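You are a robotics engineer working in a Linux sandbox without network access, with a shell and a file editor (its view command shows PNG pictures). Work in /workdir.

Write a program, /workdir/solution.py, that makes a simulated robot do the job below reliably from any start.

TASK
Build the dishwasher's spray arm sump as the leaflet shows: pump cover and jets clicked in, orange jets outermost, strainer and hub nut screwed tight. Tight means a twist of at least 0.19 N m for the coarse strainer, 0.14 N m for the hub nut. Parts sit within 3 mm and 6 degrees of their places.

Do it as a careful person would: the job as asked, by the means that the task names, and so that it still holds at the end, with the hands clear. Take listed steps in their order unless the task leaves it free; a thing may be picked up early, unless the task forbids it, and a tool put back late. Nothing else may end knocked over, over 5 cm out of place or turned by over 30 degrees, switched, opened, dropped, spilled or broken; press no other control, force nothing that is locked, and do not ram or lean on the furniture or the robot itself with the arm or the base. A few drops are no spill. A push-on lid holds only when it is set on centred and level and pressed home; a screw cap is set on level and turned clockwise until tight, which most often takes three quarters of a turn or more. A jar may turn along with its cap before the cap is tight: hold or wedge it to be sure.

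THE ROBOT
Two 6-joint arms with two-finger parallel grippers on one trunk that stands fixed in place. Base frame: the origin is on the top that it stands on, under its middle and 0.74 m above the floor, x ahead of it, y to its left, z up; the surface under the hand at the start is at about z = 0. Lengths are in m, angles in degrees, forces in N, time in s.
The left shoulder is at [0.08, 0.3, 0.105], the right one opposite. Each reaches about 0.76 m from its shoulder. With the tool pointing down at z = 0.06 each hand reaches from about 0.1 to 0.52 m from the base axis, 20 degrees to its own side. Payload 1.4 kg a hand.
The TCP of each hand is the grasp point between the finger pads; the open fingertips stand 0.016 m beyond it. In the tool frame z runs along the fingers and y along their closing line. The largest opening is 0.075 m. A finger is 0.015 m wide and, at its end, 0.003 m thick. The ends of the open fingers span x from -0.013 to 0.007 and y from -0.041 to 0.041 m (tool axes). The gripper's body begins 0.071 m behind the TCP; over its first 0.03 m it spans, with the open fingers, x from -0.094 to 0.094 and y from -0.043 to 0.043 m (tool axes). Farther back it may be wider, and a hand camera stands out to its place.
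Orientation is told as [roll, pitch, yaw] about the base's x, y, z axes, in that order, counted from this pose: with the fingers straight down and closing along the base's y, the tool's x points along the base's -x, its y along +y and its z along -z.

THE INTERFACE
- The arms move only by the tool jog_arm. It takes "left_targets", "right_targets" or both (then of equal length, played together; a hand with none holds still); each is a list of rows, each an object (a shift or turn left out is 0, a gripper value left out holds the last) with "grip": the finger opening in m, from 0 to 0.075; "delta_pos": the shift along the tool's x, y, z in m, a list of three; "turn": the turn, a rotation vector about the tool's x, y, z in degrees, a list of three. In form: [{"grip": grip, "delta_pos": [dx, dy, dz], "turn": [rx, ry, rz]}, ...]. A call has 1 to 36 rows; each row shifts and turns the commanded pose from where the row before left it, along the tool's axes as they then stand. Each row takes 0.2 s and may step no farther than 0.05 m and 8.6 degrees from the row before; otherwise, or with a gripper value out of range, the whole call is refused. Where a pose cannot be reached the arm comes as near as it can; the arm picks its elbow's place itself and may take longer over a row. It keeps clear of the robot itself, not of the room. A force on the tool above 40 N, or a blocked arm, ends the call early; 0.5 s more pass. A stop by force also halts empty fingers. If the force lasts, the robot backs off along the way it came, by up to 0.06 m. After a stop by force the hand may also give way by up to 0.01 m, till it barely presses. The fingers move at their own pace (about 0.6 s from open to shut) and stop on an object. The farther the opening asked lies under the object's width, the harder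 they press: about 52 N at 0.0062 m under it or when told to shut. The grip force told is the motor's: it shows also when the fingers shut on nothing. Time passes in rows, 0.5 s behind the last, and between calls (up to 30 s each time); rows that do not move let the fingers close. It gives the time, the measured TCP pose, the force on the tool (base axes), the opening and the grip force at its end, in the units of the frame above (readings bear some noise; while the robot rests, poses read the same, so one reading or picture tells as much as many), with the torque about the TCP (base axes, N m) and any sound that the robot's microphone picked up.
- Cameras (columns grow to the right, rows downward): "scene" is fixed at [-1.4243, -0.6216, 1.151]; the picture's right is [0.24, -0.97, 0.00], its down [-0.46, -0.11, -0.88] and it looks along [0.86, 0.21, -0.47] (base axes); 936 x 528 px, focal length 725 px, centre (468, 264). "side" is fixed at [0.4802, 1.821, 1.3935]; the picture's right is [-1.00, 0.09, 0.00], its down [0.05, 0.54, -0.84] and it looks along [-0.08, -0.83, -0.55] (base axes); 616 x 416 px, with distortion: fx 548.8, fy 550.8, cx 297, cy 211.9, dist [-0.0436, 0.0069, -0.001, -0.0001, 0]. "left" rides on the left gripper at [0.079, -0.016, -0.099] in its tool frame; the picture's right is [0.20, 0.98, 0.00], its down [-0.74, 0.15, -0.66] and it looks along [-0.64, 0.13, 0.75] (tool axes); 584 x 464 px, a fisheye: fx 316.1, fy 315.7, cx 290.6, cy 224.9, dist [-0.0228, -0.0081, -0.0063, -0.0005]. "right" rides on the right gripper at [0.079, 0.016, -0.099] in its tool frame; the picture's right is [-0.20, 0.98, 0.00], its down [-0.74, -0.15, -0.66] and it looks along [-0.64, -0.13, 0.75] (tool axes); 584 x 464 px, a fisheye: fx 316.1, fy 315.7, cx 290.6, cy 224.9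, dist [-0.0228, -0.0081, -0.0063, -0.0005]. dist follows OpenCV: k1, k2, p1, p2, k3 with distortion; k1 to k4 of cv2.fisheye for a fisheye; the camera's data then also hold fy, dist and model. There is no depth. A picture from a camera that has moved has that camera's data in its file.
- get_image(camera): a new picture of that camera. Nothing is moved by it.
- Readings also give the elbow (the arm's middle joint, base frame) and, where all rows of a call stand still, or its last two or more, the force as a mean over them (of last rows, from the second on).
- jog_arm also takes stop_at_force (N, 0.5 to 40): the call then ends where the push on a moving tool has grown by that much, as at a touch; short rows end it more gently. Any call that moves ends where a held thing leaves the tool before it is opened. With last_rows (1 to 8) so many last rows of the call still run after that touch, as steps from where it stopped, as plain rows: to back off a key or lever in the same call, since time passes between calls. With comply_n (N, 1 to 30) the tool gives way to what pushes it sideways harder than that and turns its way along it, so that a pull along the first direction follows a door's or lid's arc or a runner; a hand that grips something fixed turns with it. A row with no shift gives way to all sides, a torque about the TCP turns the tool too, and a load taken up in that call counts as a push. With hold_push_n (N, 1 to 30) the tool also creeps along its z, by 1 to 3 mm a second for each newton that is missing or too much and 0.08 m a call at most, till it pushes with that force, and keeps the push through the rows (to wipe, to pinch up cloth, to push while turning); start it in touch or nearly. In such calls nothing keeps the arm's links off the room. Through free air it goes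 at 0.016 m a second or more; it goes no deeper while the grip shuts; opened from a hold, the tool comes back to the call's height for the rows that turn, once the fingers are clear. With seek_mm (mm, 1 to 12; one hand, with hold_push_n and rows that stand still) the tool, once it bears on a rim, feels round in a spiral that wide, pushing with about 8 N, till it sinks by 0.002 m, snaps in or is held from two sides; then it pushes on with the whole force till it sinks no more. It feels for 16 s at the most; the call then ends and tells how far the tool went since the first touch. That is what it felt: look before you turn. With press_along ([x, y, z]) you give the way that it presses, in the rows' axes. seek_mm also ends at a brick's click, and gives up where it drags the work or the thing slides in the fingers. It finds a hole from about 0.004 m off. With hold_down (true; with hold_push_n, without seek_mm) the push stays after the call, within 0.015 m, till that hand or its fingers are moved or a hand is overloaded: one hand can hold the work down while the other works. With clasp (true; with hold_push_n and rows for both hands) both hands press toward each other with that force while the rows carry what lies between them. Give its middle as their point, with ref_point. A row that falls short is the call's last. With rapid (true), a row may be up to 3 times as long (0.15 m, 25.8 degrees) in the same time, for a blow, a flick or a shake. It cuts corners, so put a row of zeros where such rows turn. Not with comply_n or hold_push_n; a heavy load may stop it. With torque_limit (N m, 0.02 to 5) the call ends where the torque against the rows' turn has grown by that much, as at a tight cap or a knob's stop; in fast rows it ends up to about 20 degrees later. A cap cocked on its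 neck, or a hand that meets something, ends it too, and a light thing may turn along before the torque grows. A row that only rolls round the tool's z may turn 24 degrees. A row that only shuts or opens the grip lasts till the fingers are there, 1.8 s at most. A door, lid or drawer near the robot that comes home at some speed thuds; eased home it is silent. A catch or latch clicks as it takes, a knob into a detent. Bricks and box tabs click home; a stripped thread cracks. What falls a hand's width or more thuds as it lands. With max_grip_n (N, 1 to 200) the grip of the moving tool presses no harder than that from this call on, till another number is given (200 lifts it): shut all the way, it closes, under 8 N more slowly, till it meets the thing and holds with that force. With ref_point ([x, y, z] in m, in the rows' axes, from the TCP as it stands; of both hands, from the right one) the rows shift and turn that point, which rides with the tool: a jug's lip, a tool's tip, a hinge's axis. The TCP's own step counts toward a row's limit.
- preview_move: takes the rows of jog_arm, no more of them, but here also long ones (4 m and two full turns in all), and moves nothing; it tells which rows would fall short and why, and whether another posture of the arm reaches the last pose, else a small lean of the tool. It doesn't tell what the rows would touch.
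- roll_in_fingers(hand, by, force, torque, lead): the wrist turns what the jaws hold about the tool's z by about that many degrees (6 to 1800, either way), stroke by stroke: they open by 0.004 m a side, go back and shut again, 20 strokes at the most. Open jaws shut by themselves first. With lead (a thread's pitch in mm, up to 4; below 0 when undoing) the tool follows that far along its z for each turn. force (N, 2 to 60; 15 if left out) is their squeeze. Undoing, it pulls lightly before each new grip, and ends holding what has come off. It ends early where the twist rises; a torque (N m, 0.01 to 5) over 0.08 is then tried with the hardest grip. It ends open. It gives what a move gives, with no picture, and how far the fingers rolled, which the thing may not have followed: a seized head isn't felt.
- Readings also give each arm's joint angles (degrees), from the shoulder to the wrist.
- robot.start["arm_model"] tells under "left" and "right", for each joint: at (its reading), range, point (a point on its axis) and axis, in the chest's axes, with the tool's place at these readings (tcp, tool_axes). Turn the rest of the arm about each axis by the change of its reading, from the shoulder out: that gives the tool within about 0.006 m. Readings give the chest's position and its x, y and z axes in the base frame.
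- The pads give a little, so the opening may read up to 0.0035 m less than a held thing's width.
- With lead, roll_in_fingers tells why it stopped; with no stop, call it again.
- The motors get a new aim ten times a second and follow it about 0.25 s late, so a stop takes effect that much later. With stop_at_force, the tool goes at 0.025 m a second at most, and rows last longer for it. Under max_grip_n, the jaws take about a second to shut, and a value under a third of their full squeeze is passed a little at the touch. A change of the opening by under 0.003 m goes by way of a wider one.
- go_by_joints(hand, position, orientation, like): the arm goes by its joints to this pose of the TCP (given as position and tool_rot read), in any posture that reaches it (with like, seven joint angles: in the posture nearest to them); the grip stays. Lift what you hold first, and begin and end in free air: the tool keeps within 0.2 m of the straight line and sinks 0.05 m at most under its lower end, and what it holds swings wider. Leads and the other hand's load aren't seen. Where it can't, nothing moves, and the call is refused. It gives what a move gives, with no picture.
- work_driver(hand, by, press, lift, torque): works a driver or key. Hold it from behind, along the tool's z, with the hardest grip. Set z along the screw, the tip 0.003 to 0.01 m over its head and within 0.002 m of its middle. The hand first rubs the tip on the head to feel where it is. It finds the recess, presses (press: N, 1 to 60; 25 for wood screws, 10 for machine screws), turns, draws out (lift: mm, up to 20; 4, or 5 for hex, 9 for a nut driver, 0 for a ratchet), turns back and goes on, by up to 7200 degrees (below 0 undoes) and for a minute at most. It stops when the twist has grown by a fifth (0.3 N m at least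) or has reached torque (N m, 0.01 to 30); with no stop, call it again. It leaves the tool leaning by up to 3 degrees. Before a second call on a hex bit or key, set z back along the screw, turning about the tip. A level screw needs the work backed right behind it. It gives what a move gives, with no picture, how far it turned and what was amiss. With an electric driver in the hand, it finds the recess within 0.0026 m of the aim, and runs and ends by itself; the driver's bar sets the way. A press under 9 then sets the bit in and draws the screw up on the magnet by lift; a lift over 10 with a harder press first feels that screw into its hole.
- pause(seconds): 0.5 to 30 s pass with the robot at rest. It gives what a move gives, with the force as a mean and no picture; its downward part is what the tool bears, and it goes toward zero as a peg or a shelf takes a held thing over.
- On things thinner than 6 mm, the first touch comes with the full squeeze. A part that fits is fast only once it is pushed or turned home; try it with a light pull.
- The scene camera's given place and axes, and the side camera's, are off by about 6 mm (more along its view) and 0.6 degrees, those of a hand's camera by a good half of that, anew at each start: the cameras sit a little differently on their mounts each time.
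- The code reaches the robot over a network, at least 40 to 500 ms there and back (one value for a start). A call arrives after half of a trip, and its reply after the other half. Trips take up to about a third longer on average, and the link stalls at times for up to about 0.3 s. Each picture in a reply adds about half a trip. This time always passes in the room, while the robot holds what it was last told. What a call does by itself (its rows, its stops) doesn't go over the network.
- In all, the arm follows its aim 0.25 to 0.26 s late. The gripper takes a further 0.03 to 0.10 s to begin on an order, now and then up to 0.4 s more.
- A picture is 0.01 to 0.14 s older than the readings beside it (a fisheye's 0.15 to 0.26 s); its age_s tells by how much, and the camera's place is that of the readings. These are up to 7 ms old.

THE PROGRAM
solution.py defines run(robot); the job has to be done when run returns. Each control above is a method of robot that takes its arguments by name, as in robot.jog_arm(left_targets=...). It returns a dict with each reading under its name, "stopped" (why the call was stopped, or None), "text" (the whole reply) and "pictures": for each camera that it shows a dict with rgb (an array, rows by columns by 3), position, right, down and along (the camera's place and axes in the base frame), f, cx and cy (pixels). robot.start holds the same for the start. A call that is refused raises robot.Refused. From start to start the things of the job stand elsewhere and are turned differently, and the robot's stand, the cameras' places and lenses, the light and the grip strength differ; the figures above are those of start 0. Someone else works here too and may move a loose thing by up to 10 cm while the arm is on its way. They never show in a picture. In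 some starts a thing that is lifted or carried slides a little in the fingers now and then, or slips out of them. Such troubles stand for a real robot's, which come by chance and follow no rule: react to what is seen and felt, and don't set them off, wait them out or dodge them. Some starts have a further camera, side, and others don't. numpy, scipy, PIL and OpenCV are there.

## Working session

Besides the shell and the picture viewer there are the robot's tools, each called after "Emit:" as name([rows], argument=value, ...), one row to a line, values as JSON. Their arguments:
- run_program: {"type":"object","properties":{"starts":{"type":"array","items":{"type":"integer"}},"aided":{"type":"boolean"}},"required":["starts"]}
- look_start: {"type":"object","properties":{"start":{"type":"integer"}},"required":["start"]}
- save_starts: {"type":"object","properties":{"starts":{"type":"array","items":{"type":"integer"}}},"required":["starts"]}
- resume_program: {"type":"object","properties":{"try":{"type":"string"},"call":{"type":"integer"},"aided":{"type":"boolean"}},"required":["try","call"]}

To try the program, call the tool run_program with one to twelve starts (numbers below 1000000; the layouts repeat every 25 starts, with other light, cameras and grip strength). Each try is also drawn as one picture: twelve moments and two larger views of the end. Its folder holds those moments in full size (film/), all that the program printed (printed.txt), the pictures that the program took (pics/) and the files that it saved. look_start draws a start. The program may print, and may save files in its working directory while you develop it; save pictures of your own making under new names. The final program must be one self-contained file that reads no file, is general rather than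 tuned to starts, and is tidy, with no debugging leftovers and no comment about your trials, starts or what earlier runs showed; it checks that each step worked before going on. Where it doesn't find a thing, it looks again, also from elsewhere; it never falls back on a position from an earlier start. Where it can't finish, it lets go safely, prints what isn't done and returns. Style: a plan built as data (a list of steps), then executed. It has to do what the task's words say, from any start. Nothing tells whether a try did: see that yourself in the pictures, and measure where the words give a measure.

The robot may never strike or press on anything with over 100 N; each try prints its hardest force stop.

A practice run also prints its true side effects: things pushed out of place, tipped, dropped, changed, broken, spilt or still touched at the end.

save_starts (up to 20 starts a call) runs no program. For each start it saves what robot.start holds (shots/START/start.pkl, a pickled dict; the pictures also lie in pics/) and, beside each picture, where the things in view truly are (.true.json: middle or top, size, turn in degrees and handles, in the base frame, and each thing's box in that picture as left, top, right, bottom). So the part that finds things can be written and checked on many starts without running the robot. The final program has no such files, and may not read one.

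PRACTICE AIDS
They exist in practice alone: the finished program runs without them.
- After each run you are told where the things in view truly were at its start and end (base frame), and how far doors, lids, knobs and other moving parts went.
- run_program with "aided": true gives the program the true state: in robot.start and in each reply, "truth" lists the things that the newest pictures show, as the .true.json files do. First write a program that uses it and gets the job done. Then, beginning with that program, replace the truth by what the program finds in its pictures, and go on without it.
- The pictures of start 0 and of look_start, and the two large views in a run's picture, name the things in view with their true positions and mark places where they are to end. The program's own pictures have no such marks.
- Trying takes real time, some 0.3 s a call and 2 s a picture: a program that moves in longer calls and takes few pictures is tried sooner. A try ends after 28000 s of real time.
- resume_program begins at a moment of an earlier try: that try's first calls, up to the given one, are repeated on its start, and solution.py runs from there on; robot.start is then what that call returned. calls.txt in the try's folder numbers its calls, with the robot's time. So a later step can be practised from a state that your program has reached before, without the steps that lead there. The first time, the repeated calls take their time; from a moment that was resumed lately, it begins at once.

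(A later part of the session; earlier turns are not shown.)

View /workdir/runs/003_start1/pics/000_scene.png

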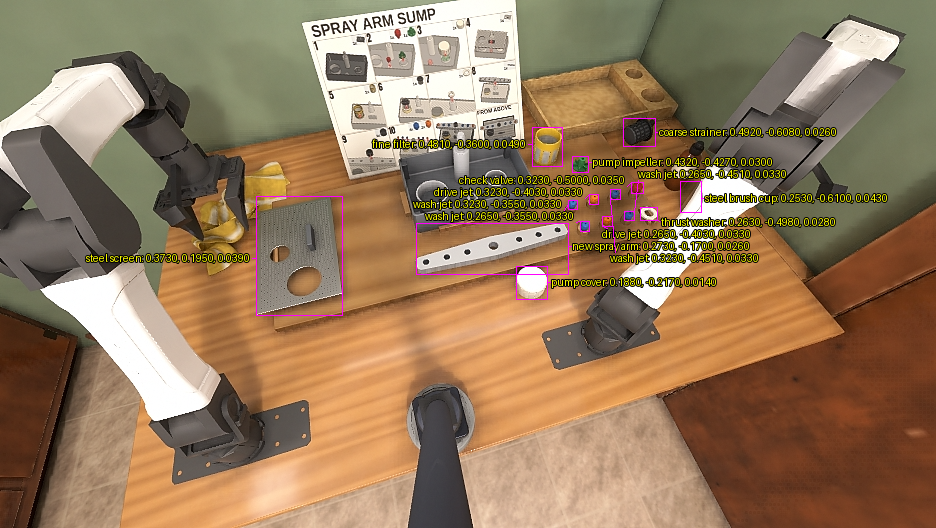

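```bash
cd /workdir; ls -R runs | head -20; python3 -c "
import pickle
for s in range(24):
    st=pickle.load(open(f'shots/{s}/start.pkl','rb'))
    p=st['pictures']
    r=p['right'];l=p['left']
    print(s,p['scene']['position'],p['scene']['f'],p['scene']['rgb'].shape[:2],p['scene'].get('model'),'|',r['rgb'].shape[:2],r['f'],r['cx'],r['cy'],r.get('model'),r.get('dist'),l['f'], [k for k in st if 'head' in k])
"
```

```text
runs:
003_start1

runs/003_start1:
pics

runs/003_start1/pics:
000_left.json
000_left.png
000_right.json
000_right.png
000_scene.json
000_scene.png
000_side.json
000_side.png
0 [-1.4243 -0.6216  1.151 ] 725.3 (528, 936) None | (464, 584) 316.1 290.6 224.9 fisheye [-0.0228 -0.0081 -0.0063 -0.0005] 316.1 []
1 [-0.0916 -0.0195  0.625 ] 370.7 (528, 936) None | (464, 584) 316.1 290.6 224.9 fisheye [-0.0228 -0.0081 -0.0063 -0.0005] 316.1 ['head pan, tilt']
2 [-0.0872 -0.0264  0.6322] 318.8 (528, 936) None | (464, 584) 316.1 290.6 224.9 fisheye [-0.0228 -0.0081 -0.0063 -0.0005] 316.1 ['head pan, tilt']
3 [-0.1659  1.8082  1.5383] 725.3 (528, 936) None | (464, 584) 316.1 290.6 224.9 fisheye [-0.0228 -0.0081 -0.0063 -0.0005] 316.1 []
4 [-1.2095 -0.5982  1.374 ] 725.3 (528, 936) None | (464, 584) 316.1 290.6 224.9 fisheye [-0.0228 -0.0081 -0.0063 -0.0005] 316.1 []
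5 [0.4739 1.8313 1.3957] 725.3 (528, 936) None | (464, 584) 316.1 290.6 224.9 fisheye [-0.0228 -0.0081 -0.0063 -0.0005] 316.1 []
6 [-0.0898 -0.0111  0.625 ] 319.1 (528, 936) None | (464, 584) 316.1 290.6 224.9 fisheye [-0.0228 -0.0081 -0.0063 -0.0005] 316.1 ['head pan, tilt']
7 [-1.5363 -0.5975  1.0625] 725.3 (528, 936) None | (464, 584) 316.1 290.6 224.9 fisheye [-0.0228 -0.0081 -0.0063 -0.0005] 316.1 []
8 [ 0.1864 -0.5902  1.4273] 725.3 (528, 936) None | (464, 584) 316.1 290.6 224.9 fisheye [-0.0228 -0.0081 -0.0063 -0.0005] 316.1 []
9 [ 0.1088 -0.4905  1.484 ] 725.3 (528, 936) None | (464, 584) 316.1 290.6 224.9 fisheye [-0.0228 -0.0081 -0.0063 -0.0005] 316.1 []
10 [ 0.2581 -0.5748  1.4496] 725.3 (528, 936) None | (464, 584) 316.1 290.6 224.9 fisheye [-0.0228 -0.0081 -0.0063 -0.0005] 316.1 []
11 [-1.2186 -0.5936  1.305 ] 725.3 (528, 936) None | (464, 584) 316.1 290.6 224.9 fisheye [-0.0228 -0.0081 -0.0063 -0.0005] 316.1 []
12 [-1.2927 -0.5383  1.2557] 725.3 (528, 936) None | (464, 584) 316.1 290.6 224.9 fisheye [-0.0228 -0.0081 -0.0063 -0.0005] 316.1 []
13 [-0.0863 -0.0196  0.628 ] 339.6 (528, 936) None | (464, 584) 316.1 290.6 224.9 fisheye [-0.0228 -0.0081 -0.0063 -0.0005] 316.1 ['head pan, tilt']
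14 [-0.0996 -0.0288  0.6209] 354.8 (528, 936) None | (464, 584) 316.1 290.6 224.9 fisheye [-0.0228 -0.0081 -0.0063 -0.0005] 316.1 ['head pan, tilt']
15 [-0.0934 -0.0222  0.6242] 391.4 (528, 936) None | (464, 584) 316.1 290.6 224.9 fisheye [-0.0228 -0.0081 -0.0063 -0.0005] 316.1 ['head pan, tilt']
16 [-0.0761 -0.0183  0.6445] 323.0 (528, 936) None | (464, 584) 316.1 290.6 224.9 fisheye [-0.0228 -0.0081 -0.0063 -0.0005] 316.1 ['head pan, tilt']
17 [-0.0828 -0.0131  0.6333] 360.0 (528, 936) None | (464, 584) 316.1 290.6 224.9 fisheye [-0.0228 -0.0081 -0.0063 -0.0005] 316.1 ['head pan, tilt']
18 [-0.0989 -0.0016  0.616 ] 332.0 (528, 936) None | (464, 584) 316.1 290.6 224.9 fisheye [-0.0228 -0.0081 -0.0063 -0.0005] 316.1 ['head pan, tilt']
19 [-0.0879 -0.0038  0.6261] 327.1 (528, 936) None | (464, 584) 316.1 290.6 224.9 fisheye [-0.0228 -0.0081 -0.0063 -0.0005] 316.1 ['head pan, tilt']
20 [-0.0842 -0.0249  0.6353] 323.9 (528, 936) None | (464, 584) 316.1 290.6 224.9 fisheye [-0.0228 -0.0081 -0.0063 -0.0005] 316.1 ['head pan, tilt']
21 [ 0.0444 -0.4123  1.5223] 725.3 (528, 936) None | (464, 584) 316.1 290.6 224.9 fisheye [-0.0228 -0.0081 -0.0063 -0.0005] 316.1 []
22 [-1.3272 -0.6046  1.1836] 725.3 (528, 936) None | (464, 584) 316.1 290.6 224.9 fisheye [-0.0228 -0.0081 -0.0063 -0.0005] 316.1 []
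23 [-1.4919 -0.3412  1.212 ] 725.3 (528, 936) None | (464, 584) 316.1 290.6 224.9 fisheye [-0.0228 -0.0081 -0.0063 -0.0005] 316.1 []
```

```bash
mkdir -p /workdir/dev && cd /workdir && cat > dev/base.py <<'EOF'
import numpy as np, pickle, time, os
from scipy.spatial.transform import Rotation as Rot
R0=np.diag([-1.,1.,-1.])
def rpy2R(r): return Rot.from_euler('xyz',r,degrees=True).as_matrix()@R0
def R2rpy(R): return Rot.from_matrix(R@R0.T).as_euler('xyz',degrees=True)
def T(R,p):
    M=np.eye(4);M[:3,:3]=R;M[:3,3]=p;return M
def pose(r,h): return T(rpy2R(r[h+'_tool_rot']),r[h+'_position'])
def P(p,rpy): return T(rpy2R(rpy),p)
def rows(A,B,step=0.03,ang=6.,grip=None):
    d=B[:3,3]-A[:3,3]; w=Rot.from_matrix(A[:3,:3].T@B[:3,:3]).as_rotvec()
    n=int(max(1,np.ceil(np.linalg.norm(d)/step),np.ceil(np.degrees(np.linalg.norm(w))/ang)))
    out=[];R=A[:3,:3]
    for i in range(n):
        r={'delta_pos':(R.T@d/n).tolist(),'turn':np.degrees(w/n).tolist()}
        if grip is not None: r['grip']=grip
        out.append(r);R=R@Rot.from_rotvec(w/n).as_matrix()
    return out
class Kin:
    def __init__(s,m,chest):
        idx=[0,1,3,4,5,6]
        s.at=np.array(m['at'])[idx];s.rng=np.array(m['range'])[idx]
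        s.pt=np.array(m['point'])[idx]+chest;s.ax=np.array(m['axis'])[idx]
        s.ax/=np.linalg.norm(s.ax,axis=1)[:,None]
        s.T0=T(Rot.from_matrix(np.array(m['tool_axes']).T).as_matrix(),np.array(m['tcp'])+chest)
    def fk(s,q,jac=False):
        M=np.eye(4);pts=[];axs=[]
        for i in range(6):
            pts.append(M[:3,:3]@s.pt[i]+M[:3,3]);axs.append(M[:3,:3]@s.ax[i])
            R=Rot.from_rotvec(s.ax[i]*np.radians(q[i]-s.at[i])).as_matrix()
            M=M@T(R,s.pt[i]-R@s.pt[i])
        M=M@s.T0
        if jac:
            pts=np.array(pts);axs=np.array(axs)
            return M,np.vstack([np.cross(axs,M[:3,3]-pts).T,axs.T]),pts
        return M
    def ik(s,G,q=None):
        q=np.array(s.at if q is None else q,float)
        for it in range(80):
            M,J,_=s.fk(q,True)
            e=np.r_[G[:3,3]-M[:3,3],Rot.from_matrix(G[:3,:3]@M[:3,:3].T).as_rotvec()]
            W=np.array([1,1,1,.2,.2,.2])
            if np.linalg.norm(e*W)<2e-5:break
            J=J*W[:,None]
            dq=np.degrees(np.linalg.solve(J.T@J+1e-5*np.eye(6),J.T@(e*W)))
            dq*=min(1,20/np.abs(dq).max())
            q=np.clip(q+dq,s.rng[:,0],s.rng[:,1])
        return q,np.linalg.norm(e*W)
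EOF
cat > solution.py <<'EOF'
import sys,os
sys.path.insert(0,'/workdir/dev')
from base import *
def run(robot):
    print(os.getcwd(), dir(robot))
    log=[]
    r=robot.start
    cmd={h:pose(r,h) for h in('left','right')}
    def go(h,G,**k):
        rr=rows(cmd[h],G)+[{}]*2
        for i in range(0,len(rr),36):
            t=time.time()
            r=robot.jog_arm(**{h+'_targets':rr[i:i+36]},**k)
        cmd[h]=G
        M=pose(r,h)
        print(h,'t',r['time'],'%.1f'%(time.time()-t),r['stopped'],'err',np.round((M[:3,3]-G[:3,3])*1000,1),np.round(Rot.from_matrix(M[:3,:3]@G[:3,:3].T).as_rotvec(degrees=True),1),r[h+'_contact_force'],r[h+'_joint angles'],list(r['pictures']))
        return r
    def shot(h):
        t=time.time()
        r=robot.get_image(camera=h)
        log.append((h,dict(r)))
        return r
    r=go('right',P([0.187,-0.6293,0.2],[0,0,0]))
    print(r['text'])
    r=shot('right');print(r['text'],list(r))
    for p,o in [([.22,-.5,.2],[0,0,0]),([.33,-.45,.18],[0,0,0]),([.35,-.3,.2],[0,0,0]),([.35,-.17,.2],[0,0,0]),([.38,-.17,.2],[0,-20,0]),([.40,-.17,.2],[0,-35,0]),([.33,-.17,.16],[0,0,0]),([.35,-.25,.16],[0,0,30]),([.35,-.1,.16],[0,0,0]),([.38,-.1,.19],[0,0,-45]),([.38,-.2,.19],[0,0,70]),([.3,-.3,.2],[0,0,0])]:
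        go('right',P(p,o));shot('right')
    for i in range(3): go('right',cmd['right'])
    for i in range(12): go('right',P(cmd['right'][:3,3]+[0.001*(1 if i<6 else -1),0,0],[0,0,0]))
    for i in range(12): go('right',P(cmd['right'][:3,3]+[0,0.001*(1 if i<6 else -1),0],[0,0,0]))
    shot('scene');shot('side')
    pickle.dump(log,open('log.pkl','wb'))
EOF
python3 - <<'EOF'
import sys;sys.path.insert(0,'/workdir/dev')
from base import *
st=pickle.load(open('/workdir/shots/1/start.pkl','rb'))
k=Kin(st['arm_model']['right'],np.array(st['chest position']))
print(k.T0,pose(st,'right'))
for p,o in [([.22,-.5,.2],[0,0,0]),([.33,-.45,.18],[0,0,0]),([.35,-.3,.2],[0,0,0]),([.35,-.17,.2],[0,0,0]),([.38,-.17,.2],[0,-20,0]),([.40,-.17,.2],[0,-35,0]),([.33,-.17,.16],[0,0,0]),([.35,-.25,.16],[0,0,30]),([.35,-.1,.16],[0,0,0]),([.38,-.1,.19],[0,0,-45]),([.38,-.2,.19],[0,0,70]),([.3,-.3,.2],[0,0,0])]:
    q,e=k.ik(P(p,o));print(p,o,np.round(q),round(e,4),np.round(k.fk(q,True)[2][3],3))
EOF
```

```text
[[-9.99755802e-01  2.00014642e-02 -9.39564392e-03  1.86700000e-01]
 [ 1.99977044e-02  9.99799904e-01  4.93948255e-04 -6.29500000e-01]
 [ 9.40364357e-03  3.05936323e-04 -9.99955738e-01  1.16800000e-01]
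 [ 0.00000000e+00  0.00000000e+00  0.00000000e+00  1.00000000e+00]] [[-9.99777642e-01  1.91974424e-02 -8.72492730e-03  1.86700000e-01]
 [ 1.91967114e-02  9.99815712e-01  1.67527163e-04 -6.29400000e-01]
 [ 8.72653550e-03  1.35525272e-20 -9.99961923e-01  1.16700000e-01]
 [ 0.00000000e+00  0.00000000e+00  0.00000000e+00  1.00000000e+00]]
[0.22, -0.5, 0.2] [0, 0, 0] [-44.   5.  82.  88.  90. -44.] 0.0281 [ 0.264 -0.5    0.441]
[0.33, -0.45, 0.18] [0, 0, 0] [-26.  19.  70.  88.  90. -26.] 0.018 [ 0.374 -0.45   0.421]
[0.35, -0.3, 0.2] [0, 0, 0] [-0. 17. 67. 88. 90. -0.] 0.0435 [ 0.394 -0.3    0.443]
[0.35, -0.17, 0.2] [0, 0, 0] [21. 24. 57. 88. 90. 21.] 0.0611 [ 0.394 -0.17   0.445]
[0.38, -0.17, 0.2] [0, -20, 0] [23. 10. 76. 75. 98. 22.] 0.0 [ 0.343 -0.179  0.442]
[0.4, -0.17, 0.2] [0, -35, 0] [ 25.   1.  90.  56. 104.  21.] 0.0 [ 0.305 -0.187  0.424]
[0.33, -0.17, 0.16] [0, 0, 0] [22. 16. 79. 86. 90. 22.] 0.0 [ 0.374 -0.17   0.4  ]
[0.35, -0.25, 0.16] [0, 0, 30] [ 12.  15.  80.  85.  90. -18.] 0.0 [ 0.388 -0.228  0.4  ]
[0.35, -0.1, 0.16] [0, 0, 0] [31. 28. 61. 88. 90. 31.] 0.0147 [ 0.394 -0.1    0.401]
[0.38, -0.1, 0.19] [0, 0, -45] [26. 32. 46. 88. 90. 71.] 0.0759 [ 0.41  -0.132  0.437]
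[0.38, -0.2, 0.19] [0, 0, 70] [ 23.  24.  60.  88.  90. -47.] 0.045 [ 0.395 -0.159  0.433]
[0.3, -0.3, 0.2] [0, 0, 0] [-0.  5. 82. 88. 90. -0.] 0.028 [ 0.344 -0.3    0.441]
```

```bash
cd /workdir; cat > dev/cam.py <<'EOF'
import numpy as np, cv2
class Cam:
    def __init__(s,p):
        s.f=p['f'];s.fy=p.get('fy',p['f']);s.cx=p['cx'];s.cy=p['cy'];s.model=p.get('model');s.k=np.array(p.get('dist',[0,0,0,0,0]),float)
        R=np.array([p['right'],p['down'],p['along']],float).T
        u,_,v=np.linalg.svd(R);s.R=u@v;s.p=np.array(p['position'],float);s.rgb=p.get('rgb')
    def pc(s,Q):
        if s.model=='fisheye':
            r=np.hypot(Q[...,0],Q[...,1])+1e-12;t=np.arctan2(r,Q[...,2]);t2=t*t;k=s.k
            d=t*(1+t2*(k[0]+t2*(k[1]+t2*(k[2]+t2*k[3]))))/r
            return np.stack([s.cx+s.f*d*Q[...,0],s.cy+s.fy*d*Q[...,1]],-1)
        x=Q[...,0]/Q[...,2];y=Q[...,1]/Q[...,2];r2=x*x+y*y;d=1+s.k[0]*r2+s.k[1]*r2*r2
        return np.stack([s.cx+s.f*d*x,s.cy+s.fy*d*y],-1)
    def proj(s,X): return s.pc((np.asarray(X,float)-s.p)@s.R)
    def rayc(s,uv):
        uv=np.asarray(uv,float);x=(uv[...,0]-s.cx)/s.f;y=(uv[...,1]-s.cy)/s.fy;rd=np.hypot(x,y)+1e-12;k=s.k
        t=rd.copy()
        if s.model=='fisheye':
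            for i in range(12):
                t2=t*t;t=rd/(1+t2*(k[0]+t2*(k[1]+t2*(k[2]+t2*k[3]))))
            return np.stack([np.sin(t)*x/rd,np.sin(t)*y/rd,np.cos(t)],-1)
        for i in range(12): t=rd/(1+k[0]*t*t+k[1]*t**4)
        v=np.stack([t*x/rd,t*y/rd,np.ones_like(t)],-1);return v/np.linalg.norm(v,axis=-1,keepdims=True)
    def ray(s,uv): return s.rayc(uv)@s.R.T
    def hit(s,uv,z):
        d=s.ray(uv);return s.p+d*((z-s.p[2])/d[...,2])[...,None]
def tri(cs,uvs):
    A=np.zeros((3,3));b=np.zeros(3)
    for c,uv in zip(cs,uvs):
        d=c.ray(uv);M=np.eye(3)-np.outer(d,d);A+=M;b+=M@c.p
    return np.linalg.solve(A,b)
EOF
python3 - <<'EOF'
import sys;sys.path.insert(0,'/workdir/dev')
from cam import *;import pickle
np.set_printoptions(precision=3,suppress=True)
L=lambda s,c='scene':Cam(pickle.load(open(f'/workdir/shots/{s}/start.pkl','rb'))['pictures'][c])
c0,c1=L(0),L(1)
a=lambda x,y:(280+x/3.5,160+y/3.5);b=lambda x,y:(230+x/3,y/3)
for n,u,v in [('post top',a(663,331),b(693,400)),('leaf TL',a(422,72),b(217,68)),('leaf BL',a(379,388),b(360,538)),('tub FL top',a(493,445),b(545,640)),('tub BL top',a(541,363),b(509,481)),('well',a(567,437),b(607,578)),('pump',a(731,466),b(797,533)),('screen BR',a(368,396),b(303,592)),('board FR',a(1049,673),b(1312,690))]:
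    X=tri([c0,c1],[u,v]);print(n,X,c0.proj(X)-u,c1.proj(X)-v)
# shelf
c4=L(4);c5=L(5)
print(tri([c0,c5],[(218,65),((662-515)/0.55,(405-290)/.55+0)]))
print(tri([c0,c5],[(218,65),((762-515)/0.55,(405-290)/.55+0)]))
EOF
```

```text
post top [ 0.48  -0.167  0.134] [ 1.195 -1.774] [-0.964  3.363]
leaf TL [0.494 0.05  0.353] [ 0.591 -3.165] [1.832 8.192]
leaf BL [0.485 0.082 0.052] [ 6.492 -4.538] [-6.354 10.368]
tub FL top [ 0.383 -0.038  0.052] [ 0.837 -0.559] [-0.855  1.282]
tub BL top [ 0.524 -0.042  0.06 ] [ 0.936 -0.905] [-0.805  1.789]
well [ 0.435 -0.091  0.039] [ 1.01 -0.87] [-0.928  1.744]
pump [ 0.451 -0.235  0.023] [ 1.304 -1.551] [-1.106  2.68 ]
screen BR [0.508 0.121 0.012] [ 1.107 -0.486] [-1.233  1.321]
board FR [ 0.231 -0.536  0.005] [ 1.364 -1.77 ] [-1.441  2.73 ]
[0.672 0.661 0.687]
[0.369 0.525 0.682]
```

```bash
cd /workdir; python3 - <<'EOF'
import sys;sys.path.insert(0,'/workdir/dev')
from base import *
st=pickle.load(open('/workdir/shots/1/start.pkl','rb'))
k=Kin(st['arm_model']['right'],np.array(st['chest position']))
# max z with tool down at post, by yaw
for xy in [(.47,-.17),(.44,-.09),(.45,-.24),(.47,-.04),(.47,-.3)]:
  o=[]
  for yaw in range(-100,141,20):
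    zs=[z for z in np.arange(0.02,0.2,0.005) if k.ik(P([*xy,z],[0,0,yaw]),[20,30,60,80,90,20-yaw])[1]<1e-3]
    o.append('%d:%d'%(yaw,1000*max(zs) if zs else 0))
  print(xy,' '.join(o))
V=[([.2,-.55,.17],[0,-10,-30]),([.28,-.45,.17],[0,-5,0]),([.36,-.42,.16],[0,-5,0]),([.35,-.3,.18],[0,-10,0]),([.38,-.17,.2],[0,-20,0]),([.42,-.17,.22],[0,-30,0]),([.36,-.17,.15],[0,0,0]),([.40,-.25,.16],[0,-10,30]),([.40,-.1,.15],[0,-15,0]),([.40,-.08,.16],[-0,-15,-20]),([.42,-.24,.17],[12,-5,70]),([.43,-.25,.12],[0,0,0]),([.3,-.3,.17],[0,-5,0])]
for p,o in V:
    q,e=k.ik(P(p,o));print(p,o,np.round(q),round(e,4))
EOF
```

```text
(0.47, -0.17) -100:135 -80:125 -60:110 -40:100 -20:90 0:80 20:80 40:80 60:90 80:100 100:115 120:125 140:135
(0.44, -0.09) -100:0 -80:130 -60:115 -40:105 -20:90 0:80 20:75 40:75 60:80 80:90 100:105 120:120 140:130
(0.45, -0.24) -100:150 -80:145 -60:135 -40:125 -20:120 0:115 20:115 40:120 60:125 80:135 100:145 120:155 140:0
(0.47, -0.04) -100:0 -80:85 -60:60 -40:35 -20:0 0:0 20:0 40:0 60:0 80:0 100:30 120:55 140:80
(0.47, -0.3) -100:140 -80:130 -60:120 -40:110 -20:105 0:100 20:105 40:110 60:120 80:130 100:140 120:150 140:0
[0.2, -0.55, 0.17] [0, -10, -30] [-59.   4.  89.  78.  85. -29.] 0.0
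[0.28, -0.45, 0.17] [0, -5, 0] [-31.   4.  90.  82.  87. -31.] 0.0
[0.36, -0.42, 0.16] [0, -5, 0] [-20.  17.  77.  82.  88. -20.] 0.0
[0.35, -0.3, 0.18] [0, -10, 0] [-0.  6. 85. 79. 90. -0.] 0.0
[0.38, -0.17, 0.2] [0, -20, 0] [23. 10. 76. 75. 98. 22.] 0.0
[0.42, -0.17, 0.22] [0, -30, 0] [ 22.  11.  73.  68. 101.  20.] 0.0
[0.36, -0.17, 0.15] [0, 0, 0] [21. 22. 73. 85. 90. 21.] 0.0
[0.4, -0.25, 0.16] [0, -10, 30] [  9.  17.  76.  78.  86. -20.] 0.0
[0.4, -0.1, 0.15] [0, -15, 0] [30. 25. 68. 74. 98. 30.] 0.0
[0.4, -0.08, 0.16] [0, -15, -20] [ 33.  30.  58.  83. 102.  52.] 0.0
[0.42, -0.24, 0.17] [12, -5, 70] [ 11.  47.  18.  88.  80. -61.] 0.1657
[0.43, -0.25, 0.12] [0, 0, 0] [ 7. 34. 62. 84. 90.  7.] 0.0
[0.3, -0.3, 0.17] [0, -5, 0] [-0. -1. 95. 81. 90. -0.] 0.0
```

```bash
cd /workdir; python3 - <<'EOF'
s=open('solution.py').read()
a=s.index("    r=go('right',P([0.187");b=s.index("        go('right',P(p,o));shot")
s=s[:a]+"""    r=go('right',P([0.187,-0.6293,0.17],[0,-5,0]))
    print(r['text'])
    r=shot('right');print(r['text'],list(r))
    for p,o in [([.2,-.55,.17],[0,-10,-30]),([.28,-.45,.17],[0,-5,0]),([.36,-.42,.16],[0,-5,0]),([.35,-.3,.18],[0,-10,0]),([.38,-.17,.2],[0,-20,0]),([.42,-.17,.22],[0,-30,0]),([.36,-.17,.15],[0,0,0]),([.40,-.1,.16],[0,-15,0]),([.40,-.08,.16],[-0,-15,-20]),([.38,-.25,.16],[0,-10,30]),([.40,-.27,.15],[0,0,90]),([.42,-.27,.12],[0,0,0]),([.38,-.2,.15],[0,0,-80]),([.3,-.3,.17],[0,-5,0])]:
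"""+s[b:]
open('solution.py','w').write(s)
EOF
```

```text
(no output)
```

Emit:
run_program(starts=[1], aided=true)

```text
start 1: the program ran to its end; ended at 77 s after 59 calls; force stops 0; side effects: none; picture: runs/004_start1/film.png
truly, at the start (base frame, m): pump impeller middle [0.432, -0.427, 0.03], turned 22.0 degrees; check valve middle [0.323, -0.5, 0.035], turned -90.0 degrees; steel screen middle [0.373, 0.195, 0.039], turned 0.0 degrees; fine filter middle [0.481, -0.36, 0.049], turned -90.0 degrees; thrust washer middle [0.263, -0.498, 0.028], turned -90.0 degrees; new spray arm middle [0.273, -0.17, 0.026], turned -90.0 degrees; pump cover middle [0.188, -0.217, 0.014], turned 115.0 degrees; coarse strainer middle [0.492, -0.608, 0.026], turned 156.0 degrees; hub nut middle [0.165, -0.515, 0.011], turned 80.0 degrees; drive jet middle [0.265, -0.403, 0.033], turned -90.0 degrees; wash jet middle [0.323, -0.355, 0.033], turned -90.0 degrees; wash jet middle [0.323, -0.451, 0.033], turned -90.0 degrees; wash jet middle [0.265, -0.355, 0.033], turned -90.0 degrees; wash jet middle [0.265, -0.451, 0.033], turned -90.0 degrees; drive jet middle [0.323, -0.403, 0.033], turned -90.0 degrees; steel brush cup middle [0.253, -0.61, 0.043], turned 0.0 degrees
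truly, at the end (base frame, m): pump impeller middle [0.432, -0.427, 0.03], turned 22.0 degrees; check valve middle [0.323, -0.5, 0.035], turned -90.0 degrees; steel screen middle [0.373, 0.195, 0.039], turned 0.0 degrees; fine filter middle [0.481, -0.36, 0.049], turned -90.0 degrees; thrust washer middle [0.263, -0.498, 0.028], turned -90.0 degrees; new spray arm middle [0.273, -0.17, 0.026], turned -90.0 degrees; pump cover middle [0.188, -0.217, 0.014], turned 115.0 degrees; coarse strainer middle [0.492, -0.608, 0.026], turned 156.0 degrees; hub nut middle [0.165, -0.515, 0.011], turned 80.0 degrees; drive jet middle [0.265, -0.403, 0.033], turned -90.0 degrees; wash jet middle [0.323, -0.355, 0.033], turned -90.0 degrees; wash jet middle [0.323, -0.451, 0.033], turned -90.0 degrees; wash jet middle [0.265, -0.355, 0.033], turned -90.0 degrees; wash jet middle [0.265, -0.451, 0.033], turned -90.0 degrees; drive jet middle [0.323, -0.403, 0.033], turned -90.0 degrees; dish towel middle [0.511, 0.316, 0.022], its own corners [[0.38, 0.371, 0.003], [0.47, 0.332, 0.001], [0.645, 0.288, 0.002], [0.508, 0.222, 0.0]], 22% lying open

right t 50.4 0.6 None err [-1.8 -0.6 -1. ] [-0.4 -0.4 -0. ] [-5.4, 0.1, -3.4] [0.1, 3.3, 0.0, 91.1, 85.2, 90.4, 0.1] []
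right t 51.7 0.6 None err [-1.8 -0.5 -0.9] [-0.4 -0.4 -0. ] [-4.8, 0.2, -4.0] [0.1, 3.6, 0.0, 90.8, 85.2, 90.4, 0.1] []
right t 53.0 0.8 None err [-1.6 -0.6 -0.9] [-0.4 -0.4 -0. ] [-5.2, 0.2, -2.8] [0.1, 3.8, 0.0, 90.5, 85.2, 90.4, 0.1] []
right t 54.3 0.6 None err [-0.4 -0.7 -0.8] [-0.4 -0.5 -0. ] [-3.0, 1.2, -1.7] [0.1, 3.8, 0.0, 90.5, 85.2, 90.4, 0.1] []
right t 55.6 0.6 None err [ 0.4 -0.7 -0.7] [-0.4 -0.5 -0. ] [-2.4, 0.1, -1.5] [0.1, 3.8, 0.0, 90.4, 85.2, 90.4, 0.1] []
right t 56.9 0.6 None err [ 1.6 -0.7 -0.6] [-0.4 -0.5 -0. ] [-1.2, 0.4, -0.4] [0.1, 3.8, 0.0, 90.4, 85.2, 90.4, 0.1] []
right t 58.2 0.9 None err [ 2.6 -0.7 -0.6] [-0.4 -0.5 -0. ] [-0.6, 0.3, -1.0] [0.0, 3.8, 0.0, 90.4, 85.2, 90.4, 0.1] []
right t 59.5 0.7 None err [ 3.5 -0.8 -0.6] [-0.4 -0.5 -0. ] [0.7, 0.8, 1.5] [0.0, 3.8, 0.0, 90.4, 85.2, 90.4, 0.1] []
right t 60.8 0.6 None err [ 4.5 -0.8 -0.5] [-0.4 -0.5 -0. ] [1.8, 0.4, 1.7] [0.0, 3.8, 0.0, 90.5, 85.2, 90.4, 0.1] []
right t 62.1 0.5 None err [ 4.4 -1.6 -0.6] [-0.4 -0.5 -0. ] [2.0, 0.3, 1.4] [0.1, 3.8, 0.0, 90.5, 85.2, 90.4, 0.1] []
right t 63.4 0.8 None err [ 4.1 -2.1 -0.6] [-0.4 -0.5  0.1] [0.6, 0.0, 1.3] [0.2, 3.8, 0.0, 90.5, 85.3, 90.4, 0.1] []
right t 64.7 0.6 None err [ 4.6 -2.4 -0.8] [-0.3 -0.5  0.2] [1.4, -0.7, 0.9] [0.3, 3.8, 0.0, 90.5, 85.2, 90.3, 0.1] []
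right t 66.0 0.5 None err [ 4.6 -3.2 -0.8] [-0.3 -0.5  0.2] [1.3, -0.5, 1.1] [0.4, 3.8, 0.0, 90.5, 85.2, 90.3, 0.2] []
right t 67.2 0.5 None err [ 4.6 -4.  -0.8] [-0.3 -0.5  0.2] [1.3, -0.9, 0.5] [0.4, 3.8, 0.0, 90.5, 85.2, 90.3, 0.2] []
right t 68.5 1.0 None err [ 4.4 -3.9 -0.7] [-0.3 -0.5  0.5] [1.5, -1.3, 1.5] [0.7, 3.8, 0.0, 90.5, 85.2, 90.3, 0.2] []
right t 69.8 0.6 None err [ 4.3 -2.9 -0.7] [-0.3 -0.5  0.5] [1.8, -1.8, 1.0] [0.6, 3.8, 0.0, 90.5, 85.2, 90.3, 0.2] []
right t 71.1 0.6 None err [ 4.1 -2.2 -0.6] [-0.3 -0.4  0.4] [1.7, -0.8, 0.9] [0.6, 3.8, 0.0, 90.5, 85.3, 90.3, 0.2] []
right t 72.3 0.6 None err [ 3.9 -2.1 -0.5] [-0.3 -0.4  0.3] [0.5, 0.5, -0.4] [0.4, 3.8, 0.0, 90.5, 85.3, 90.3, 0.1] []
right t 73.6 0.9 None err [ 4.  -1.3 -0.5] [-0.3 -0.5  0.3] [2.0, 0.0, 1.2] [0.4, 3.8, 0.0, 90.5, 85.2, 90.3, 0.1] []
right t 74.9 0.6 None err [ 4.1 -0.7 -0.7] [-0.3 -0.4  0.2] [2.3, 0.0, 1.7] [0.3, 3.8, 0.0, 90.6, 85.2, 90.3, 0.1] []
right t 76.2 0.6 None err [ 4.  -0.2 -0.7] [-0.3 -0.4  0.1] [1.2, 0.7, 1.2] [0.2, 3.8, 0.0, 90.6, 85.2, 90.3, 0.1] []
```

```bash
cd /workdir; ls runs/004_start1 runs/004_start1/pics | head -24 | tr '\n' ' '; cut -c1-330 runs/004_start1/printed.txt | grep -v "^left_\|^chest" | sed -n 1,42p | cut -c1-260; head -3 runs/004_start1/calls.txt | cut -c1-200
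```

```text
runs/004_start1: calls.txt film film.png log.pkl pics printed.txt solution.py  runs/004_start1/pics: 000_left.json 000_left.png 000_right.json 000_right.png 000_scene.json 000_scene.png 000_side.json 000_side.png 002_right.json 002_right.png 004_right.json 004_right.png 007_right.json 007_right.png /workdir/runs/004_start1 ['Refused', '__class__', '__delattr__', '__dict__', '__dir__', '__doc__', '__eq__', '__firstlineno__', '__format__', '__ge__', '__getattr__', '__getattribute__', '__getstate__', '__gt__', '__hash__', '__init__', '__init_subclass__', '_
right t 1.4 0.7 None err [ -0.8   0.  -13.1] [ 0.9  1.4 -0.6] [0.2, 0.4, -2.6] [-64.4, 22.4, 0.0, 69.8, 87.0, 86.3, -63.6] []
time: 1.4
right_position: [0.1862, -0.6293, 0.1569]
right_tool_rot: [0.9, -3.6, -0.7]
right_contact_force: [0.2, 0.4, -2.6]
right_mean force: [0.14, 0.4, -1.85]
right_wrist_torque: [-0.06, 0.02, -0.03]
right_gripper_width: 0.0752
right_grip_force: 0.0
right_joint angles: [-64.4, 22.4, 0.0, 69.8, 87.0, 86.3, -63.6]
right_elbow: [0.1157, -0.4112, 0.3477]
right joints allow a turn about the tool's z of: [0.0, -50.0]
head pan, tilt: [-16.0, 58.7]
taken ['stopped', 'text', 'taken', 'truth', 'pictures']
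right t 3.9 1.2 None err [-0.9 -3.1 -2.2] [0.9 1.  0.1] [0.9, -4.4, 3.4] [-59.6, 5.9, 0.0, 87.7, 79.0, 85.5, -29.4] []
right t 6.6 1.1 None err [ 0.7  2.8 -2.1] [ 0.7 -0.2 -0.8] [-4.1, 1.2, -2.9] [-31.0, 3.7, 0.0, 90.3, 81.9, 86.8, -30.0] []
right t 8.6 0.9 None err [-1.9 -0.3 -0.5] [ 0.5 -0.2  0.6] [-6.1, 1.4, -3.8] [-20.4, 16.3, 0.0, 77.3, 81.7, 87.7, -20.9] []
right t 11.0 1.2 None err [ 4.   0.9 -3.7] [0.5 1.2 0.9] [5.3, -0.8, 4.0] [0.0, 7.5, 0.0, 84.0, 79.7, 89.3, -0.8] []
right t 13.4 1.0 None err [-4.4  0.5 -1.2] [0.2 1.2 0.9] [-4.9, -2.7, -4.3] [23.2, 10.3, 0.0, 75.8, 76.3, 96.9, 21.3] []
right t 15.2 0.8 None err [-7.   0.9 -0.5] [ 0.8  1.4 -0.1] [-5.3, -1.5, -3.8] [22.4, 10.3, 0.0, 73.1, 69.6, 99.8, 20.3] []
right t 17.6 1.0 None err [ 2.1 -0.3  3.1] [-0.4 -1.1  0.8] [-4.8, -1.5, -4.2] [21.0, 21.6, 0.0, 72.1, 85.3, 90.8, 20.2] []
right t 19.5 0.8 None err [-6.1 -3.2  2.8] [0.4 1.2 0.9] [-6.0, -4.4, -3.3] [30.1, 24.4, 0.0, 65.3, 78.0, 96.4, 28.6] []
right t 21.6 1.0 None err [-0.8 -2.1  3.9] [ 1.1 -0.4  0.5] [-6.5, -4.4, -4.8] [32.5, 28.3, 0.0, 59.1, 82.4, 101.0, 51.2] []
right t 24.8 1.5 None err [ 8.2 -0.5 -5.6] [-0.7  0.3 -0.7] [6.4, 1.5, 2.6] [9.8, 14.4, 0.0, 80.7, 75.8, 87.3, -19.4] []
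right t 28.3 1.6 None err [ 0.3 -0.6  4.8] [ 1.2 -1.  -1.2] [-3.6, -1.3, -1.3] [11.7, 16.3, 0.0, 78.9, 83.5, 89.1, -77.0] []
right t 32.6 2.0 None err [-6.8  1.9  3.9] [0.6 0.6 1.2] [-7.8, -0.9, -2.1] [4.5, 29.6, 0.0, 67.6, 83.4, 89.4, 3.3] []
right t 36.9 1.8 None err [ 2.  -0.5 -4.1] [0.5 1.1 0.5] [6.7, 0.2, 1.8] [9.3, 14.9, 0.0, 83.1, 83.1, 89.3, 88.8] []
right t 41.1 1.8 None err [ 2.3  0.2 -1.2] [-0.4  1.  -0.3] [3.6, 1.6, 2.2] [0.3, 0.2, 0.0, 93.9, 81.9, 90.5, 0.6] []
right t 42.6 0.7 None err [ 2.2  0.  -1.3] [-0.4  1.  -0.2] [4.8, 1.1, 2.6] [0.3, 0.2, 0.0, 93.9, 81.9, 90.5, 0.5] []
right t 44.0 0.6 None err [ 2.1  0.  -1.3] [-0.4  1.  -0.2] [3.9, 1.8, 2.9] [0.3, 0.2, 0.0, 93.9, 81.9, 90.5, 0.5] []
right t 45.2 0.6 None err [ 2.1  0.  -1.3] [-0.4  1.  -0.2] [5.1, 2.0, 2.8] [0.3, 0.1, 0.0, 93.9, 81.9, 90.4, 0.5] []
right t 46.5 0.6 None err [-0.9  0.  -2.3] [-0.4 -0.2 -0. ] [-4.3, 1.0, -4.3] [0.2, 3.1, 0.0, 91.7, 85.0, 90.4, 0.2] []
right t 47.8 0.9 None err [-1.9 -0.1 -2.2] [-0.4 -0.2 -0. ] [-3.8, 0.5, -4.7] [0.2, 3.1, 0.0, 91.7, 85.0, 90.4, 0.2] []
right t 49.1 0.6 None err [-1.5 -0.3 -1.2] [-0.4 -0.5 -0. ] [-3.7, 0.5, -2.9] [0.2, 3.1, 0.0, 91.3, 85.1, 90.4, 0.2] []
right t 50.4 0.6 None err [-1.8 -0.6 -1. ] [-0.4 -0.4 -0. ] [-5.4, 0.1, -3.4] [0.1, 3.3, 0.0, 91.1, 85.2, 90.4, 0.1] []
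right t 51.7 0.6 None err [-1.8 -0.5 -0.9] [-0.4 -0.4 -0. ] [-4.8, 0.2, -4.0] [0.1, 3.6, 0.0, 90.8, 85.2, 90.4, 0.1] []
right t 53.0 0.8 None err [-1.6 -0.6 -0.9] [-0.4 -0.4 -0. ] [-5.2, 0.2, -2.8] [0.1, 3.8, 0.0, 90.5, 85.2, 90.4, 0.1] []
right t 54.3 0.6 None err [-0.4 -0.7 -0.8] [-0.4 -0.5 -0. ] [-3.0, 1.2, -1.7] [0.1, 3.8, 0.0, 90.5, 85.2, 90.4, 0.1] []
right t 55.6 0.6 None err [ 0.4 -0.7 -0.7] [-0.4 -0.5 -0. ] [-2.4, 0.1, -1.5] [0.1, 3.8, 0.0, 90.4, 85.2, 90.4, 0.1] []
right t 56.9 0.6 None err [ 1.6 -0.7 -0.6] [-0.4 -0.5 -0. ] [-1.2, 0.4, -0.4] [0.1, 3.8, 0.0, 90.4, 85.2, 90.4, 0.1] []
right t 58.2 0.9 None err [ 2.6 -0.7 -0.6] [-0.4 -0.5 -0. ] [-0.6, 0.3, -1.0] [0.0, 3.8, 0.0, 90.4, 85.2, 90.4, 0.1] []
1 1.4 s jog_arm
2 1.6 s get_image
3 3.9 s jog_arm
```

```bash
cd /workdir; cat > dev/mont.py <<'EOF'
import cv2,numpy as np,sys
def mont(ims,n=3,s=1.0,out='/tmp/a.png',labels=None):
    ims=[cv2.imread(i) if isinstance(i,str) else i for i in ims]
    ims=[cv2.resize(i,None,fx=s,fy=s,interpolation=cv2.INTER_AREA if s<1 else cv2.INTER_CUBIC) if s!=1 else i.copy() for i in ims]
    h=max(i.shape[0] for i in ims);w=max(i.shape[1] for i in ims)
    m=(len(ims)+n-1)//n;C=np.zeros((m*h,n*w,3),np.uint8)
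    for k,i in enumerate(ims):
        if labels: cv2.putText(i,str(labels[k]),(4,16),0,0.5,(0,255,255),1)
        C[k//n*h:k//n*h+i.shape[0],k%n*w:k%n*w+i.shape[1]]=i
    cv2.imwrite(out,C)
if __name__=='__main__':
    mont(sys.argv[3:],int(sys.argv[1]),float(sys.argv[2]),labels=[a.split('/')[-1] for a in sys.argv[3:]])
EOF
ls runs/004_start1/pics/*right.png | tr '\n' ' ' | sed 's/runs.004_start1.pics.//g'; python3 dev/mont.py 3 0.9 $(ls runs/004_start1/pics/*right.png | sed -n '3,5p;7p;9,10p;12,14p')
```

```text
000_right.png 002_right.png 004_right.png 007_right.png 009_right.png 011_right.png 014_right.png 016_right.png 018_right.png 021_right.png 023_right.png 026_right.png 028_right.png 031_right.png 033_right.png 036_right.png 
```

View /tmp/a.png

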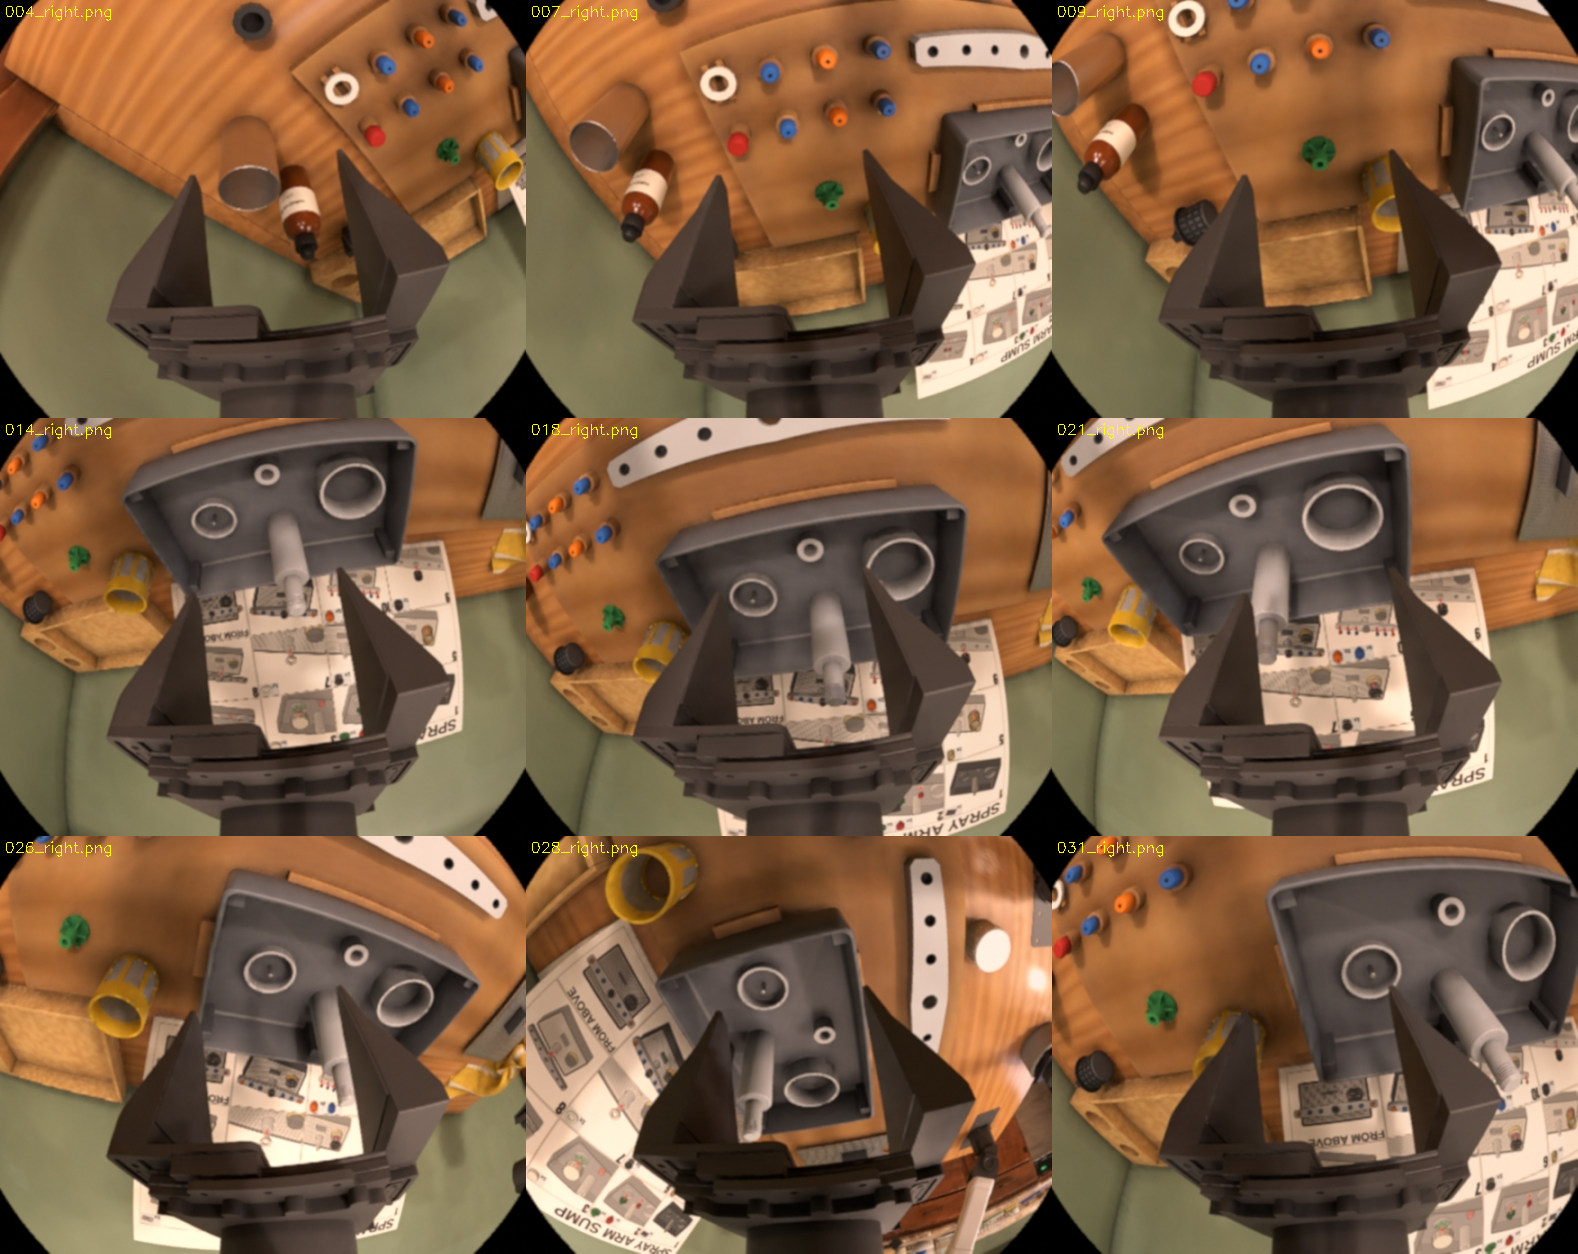

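```bash
cd /workdir; python3 - <<'EOF'
import sys;sys.path.insert(0,'dev')
from mont import *
d='runs/004_start1/pics/'
a=cv2.imread(d+'031_right.png')[0:300,220:584];b=cv2.imread(d+'028_right.png')[60:360,110:474]
c=cv2.imread(d+'007_right.png')[0:230,150:514];e=cv2.imread(d+'021_right.png')[0:290,40:404]
mont([a,b,c,e],2,2.1)
EOF
```

```text
(no output)
```

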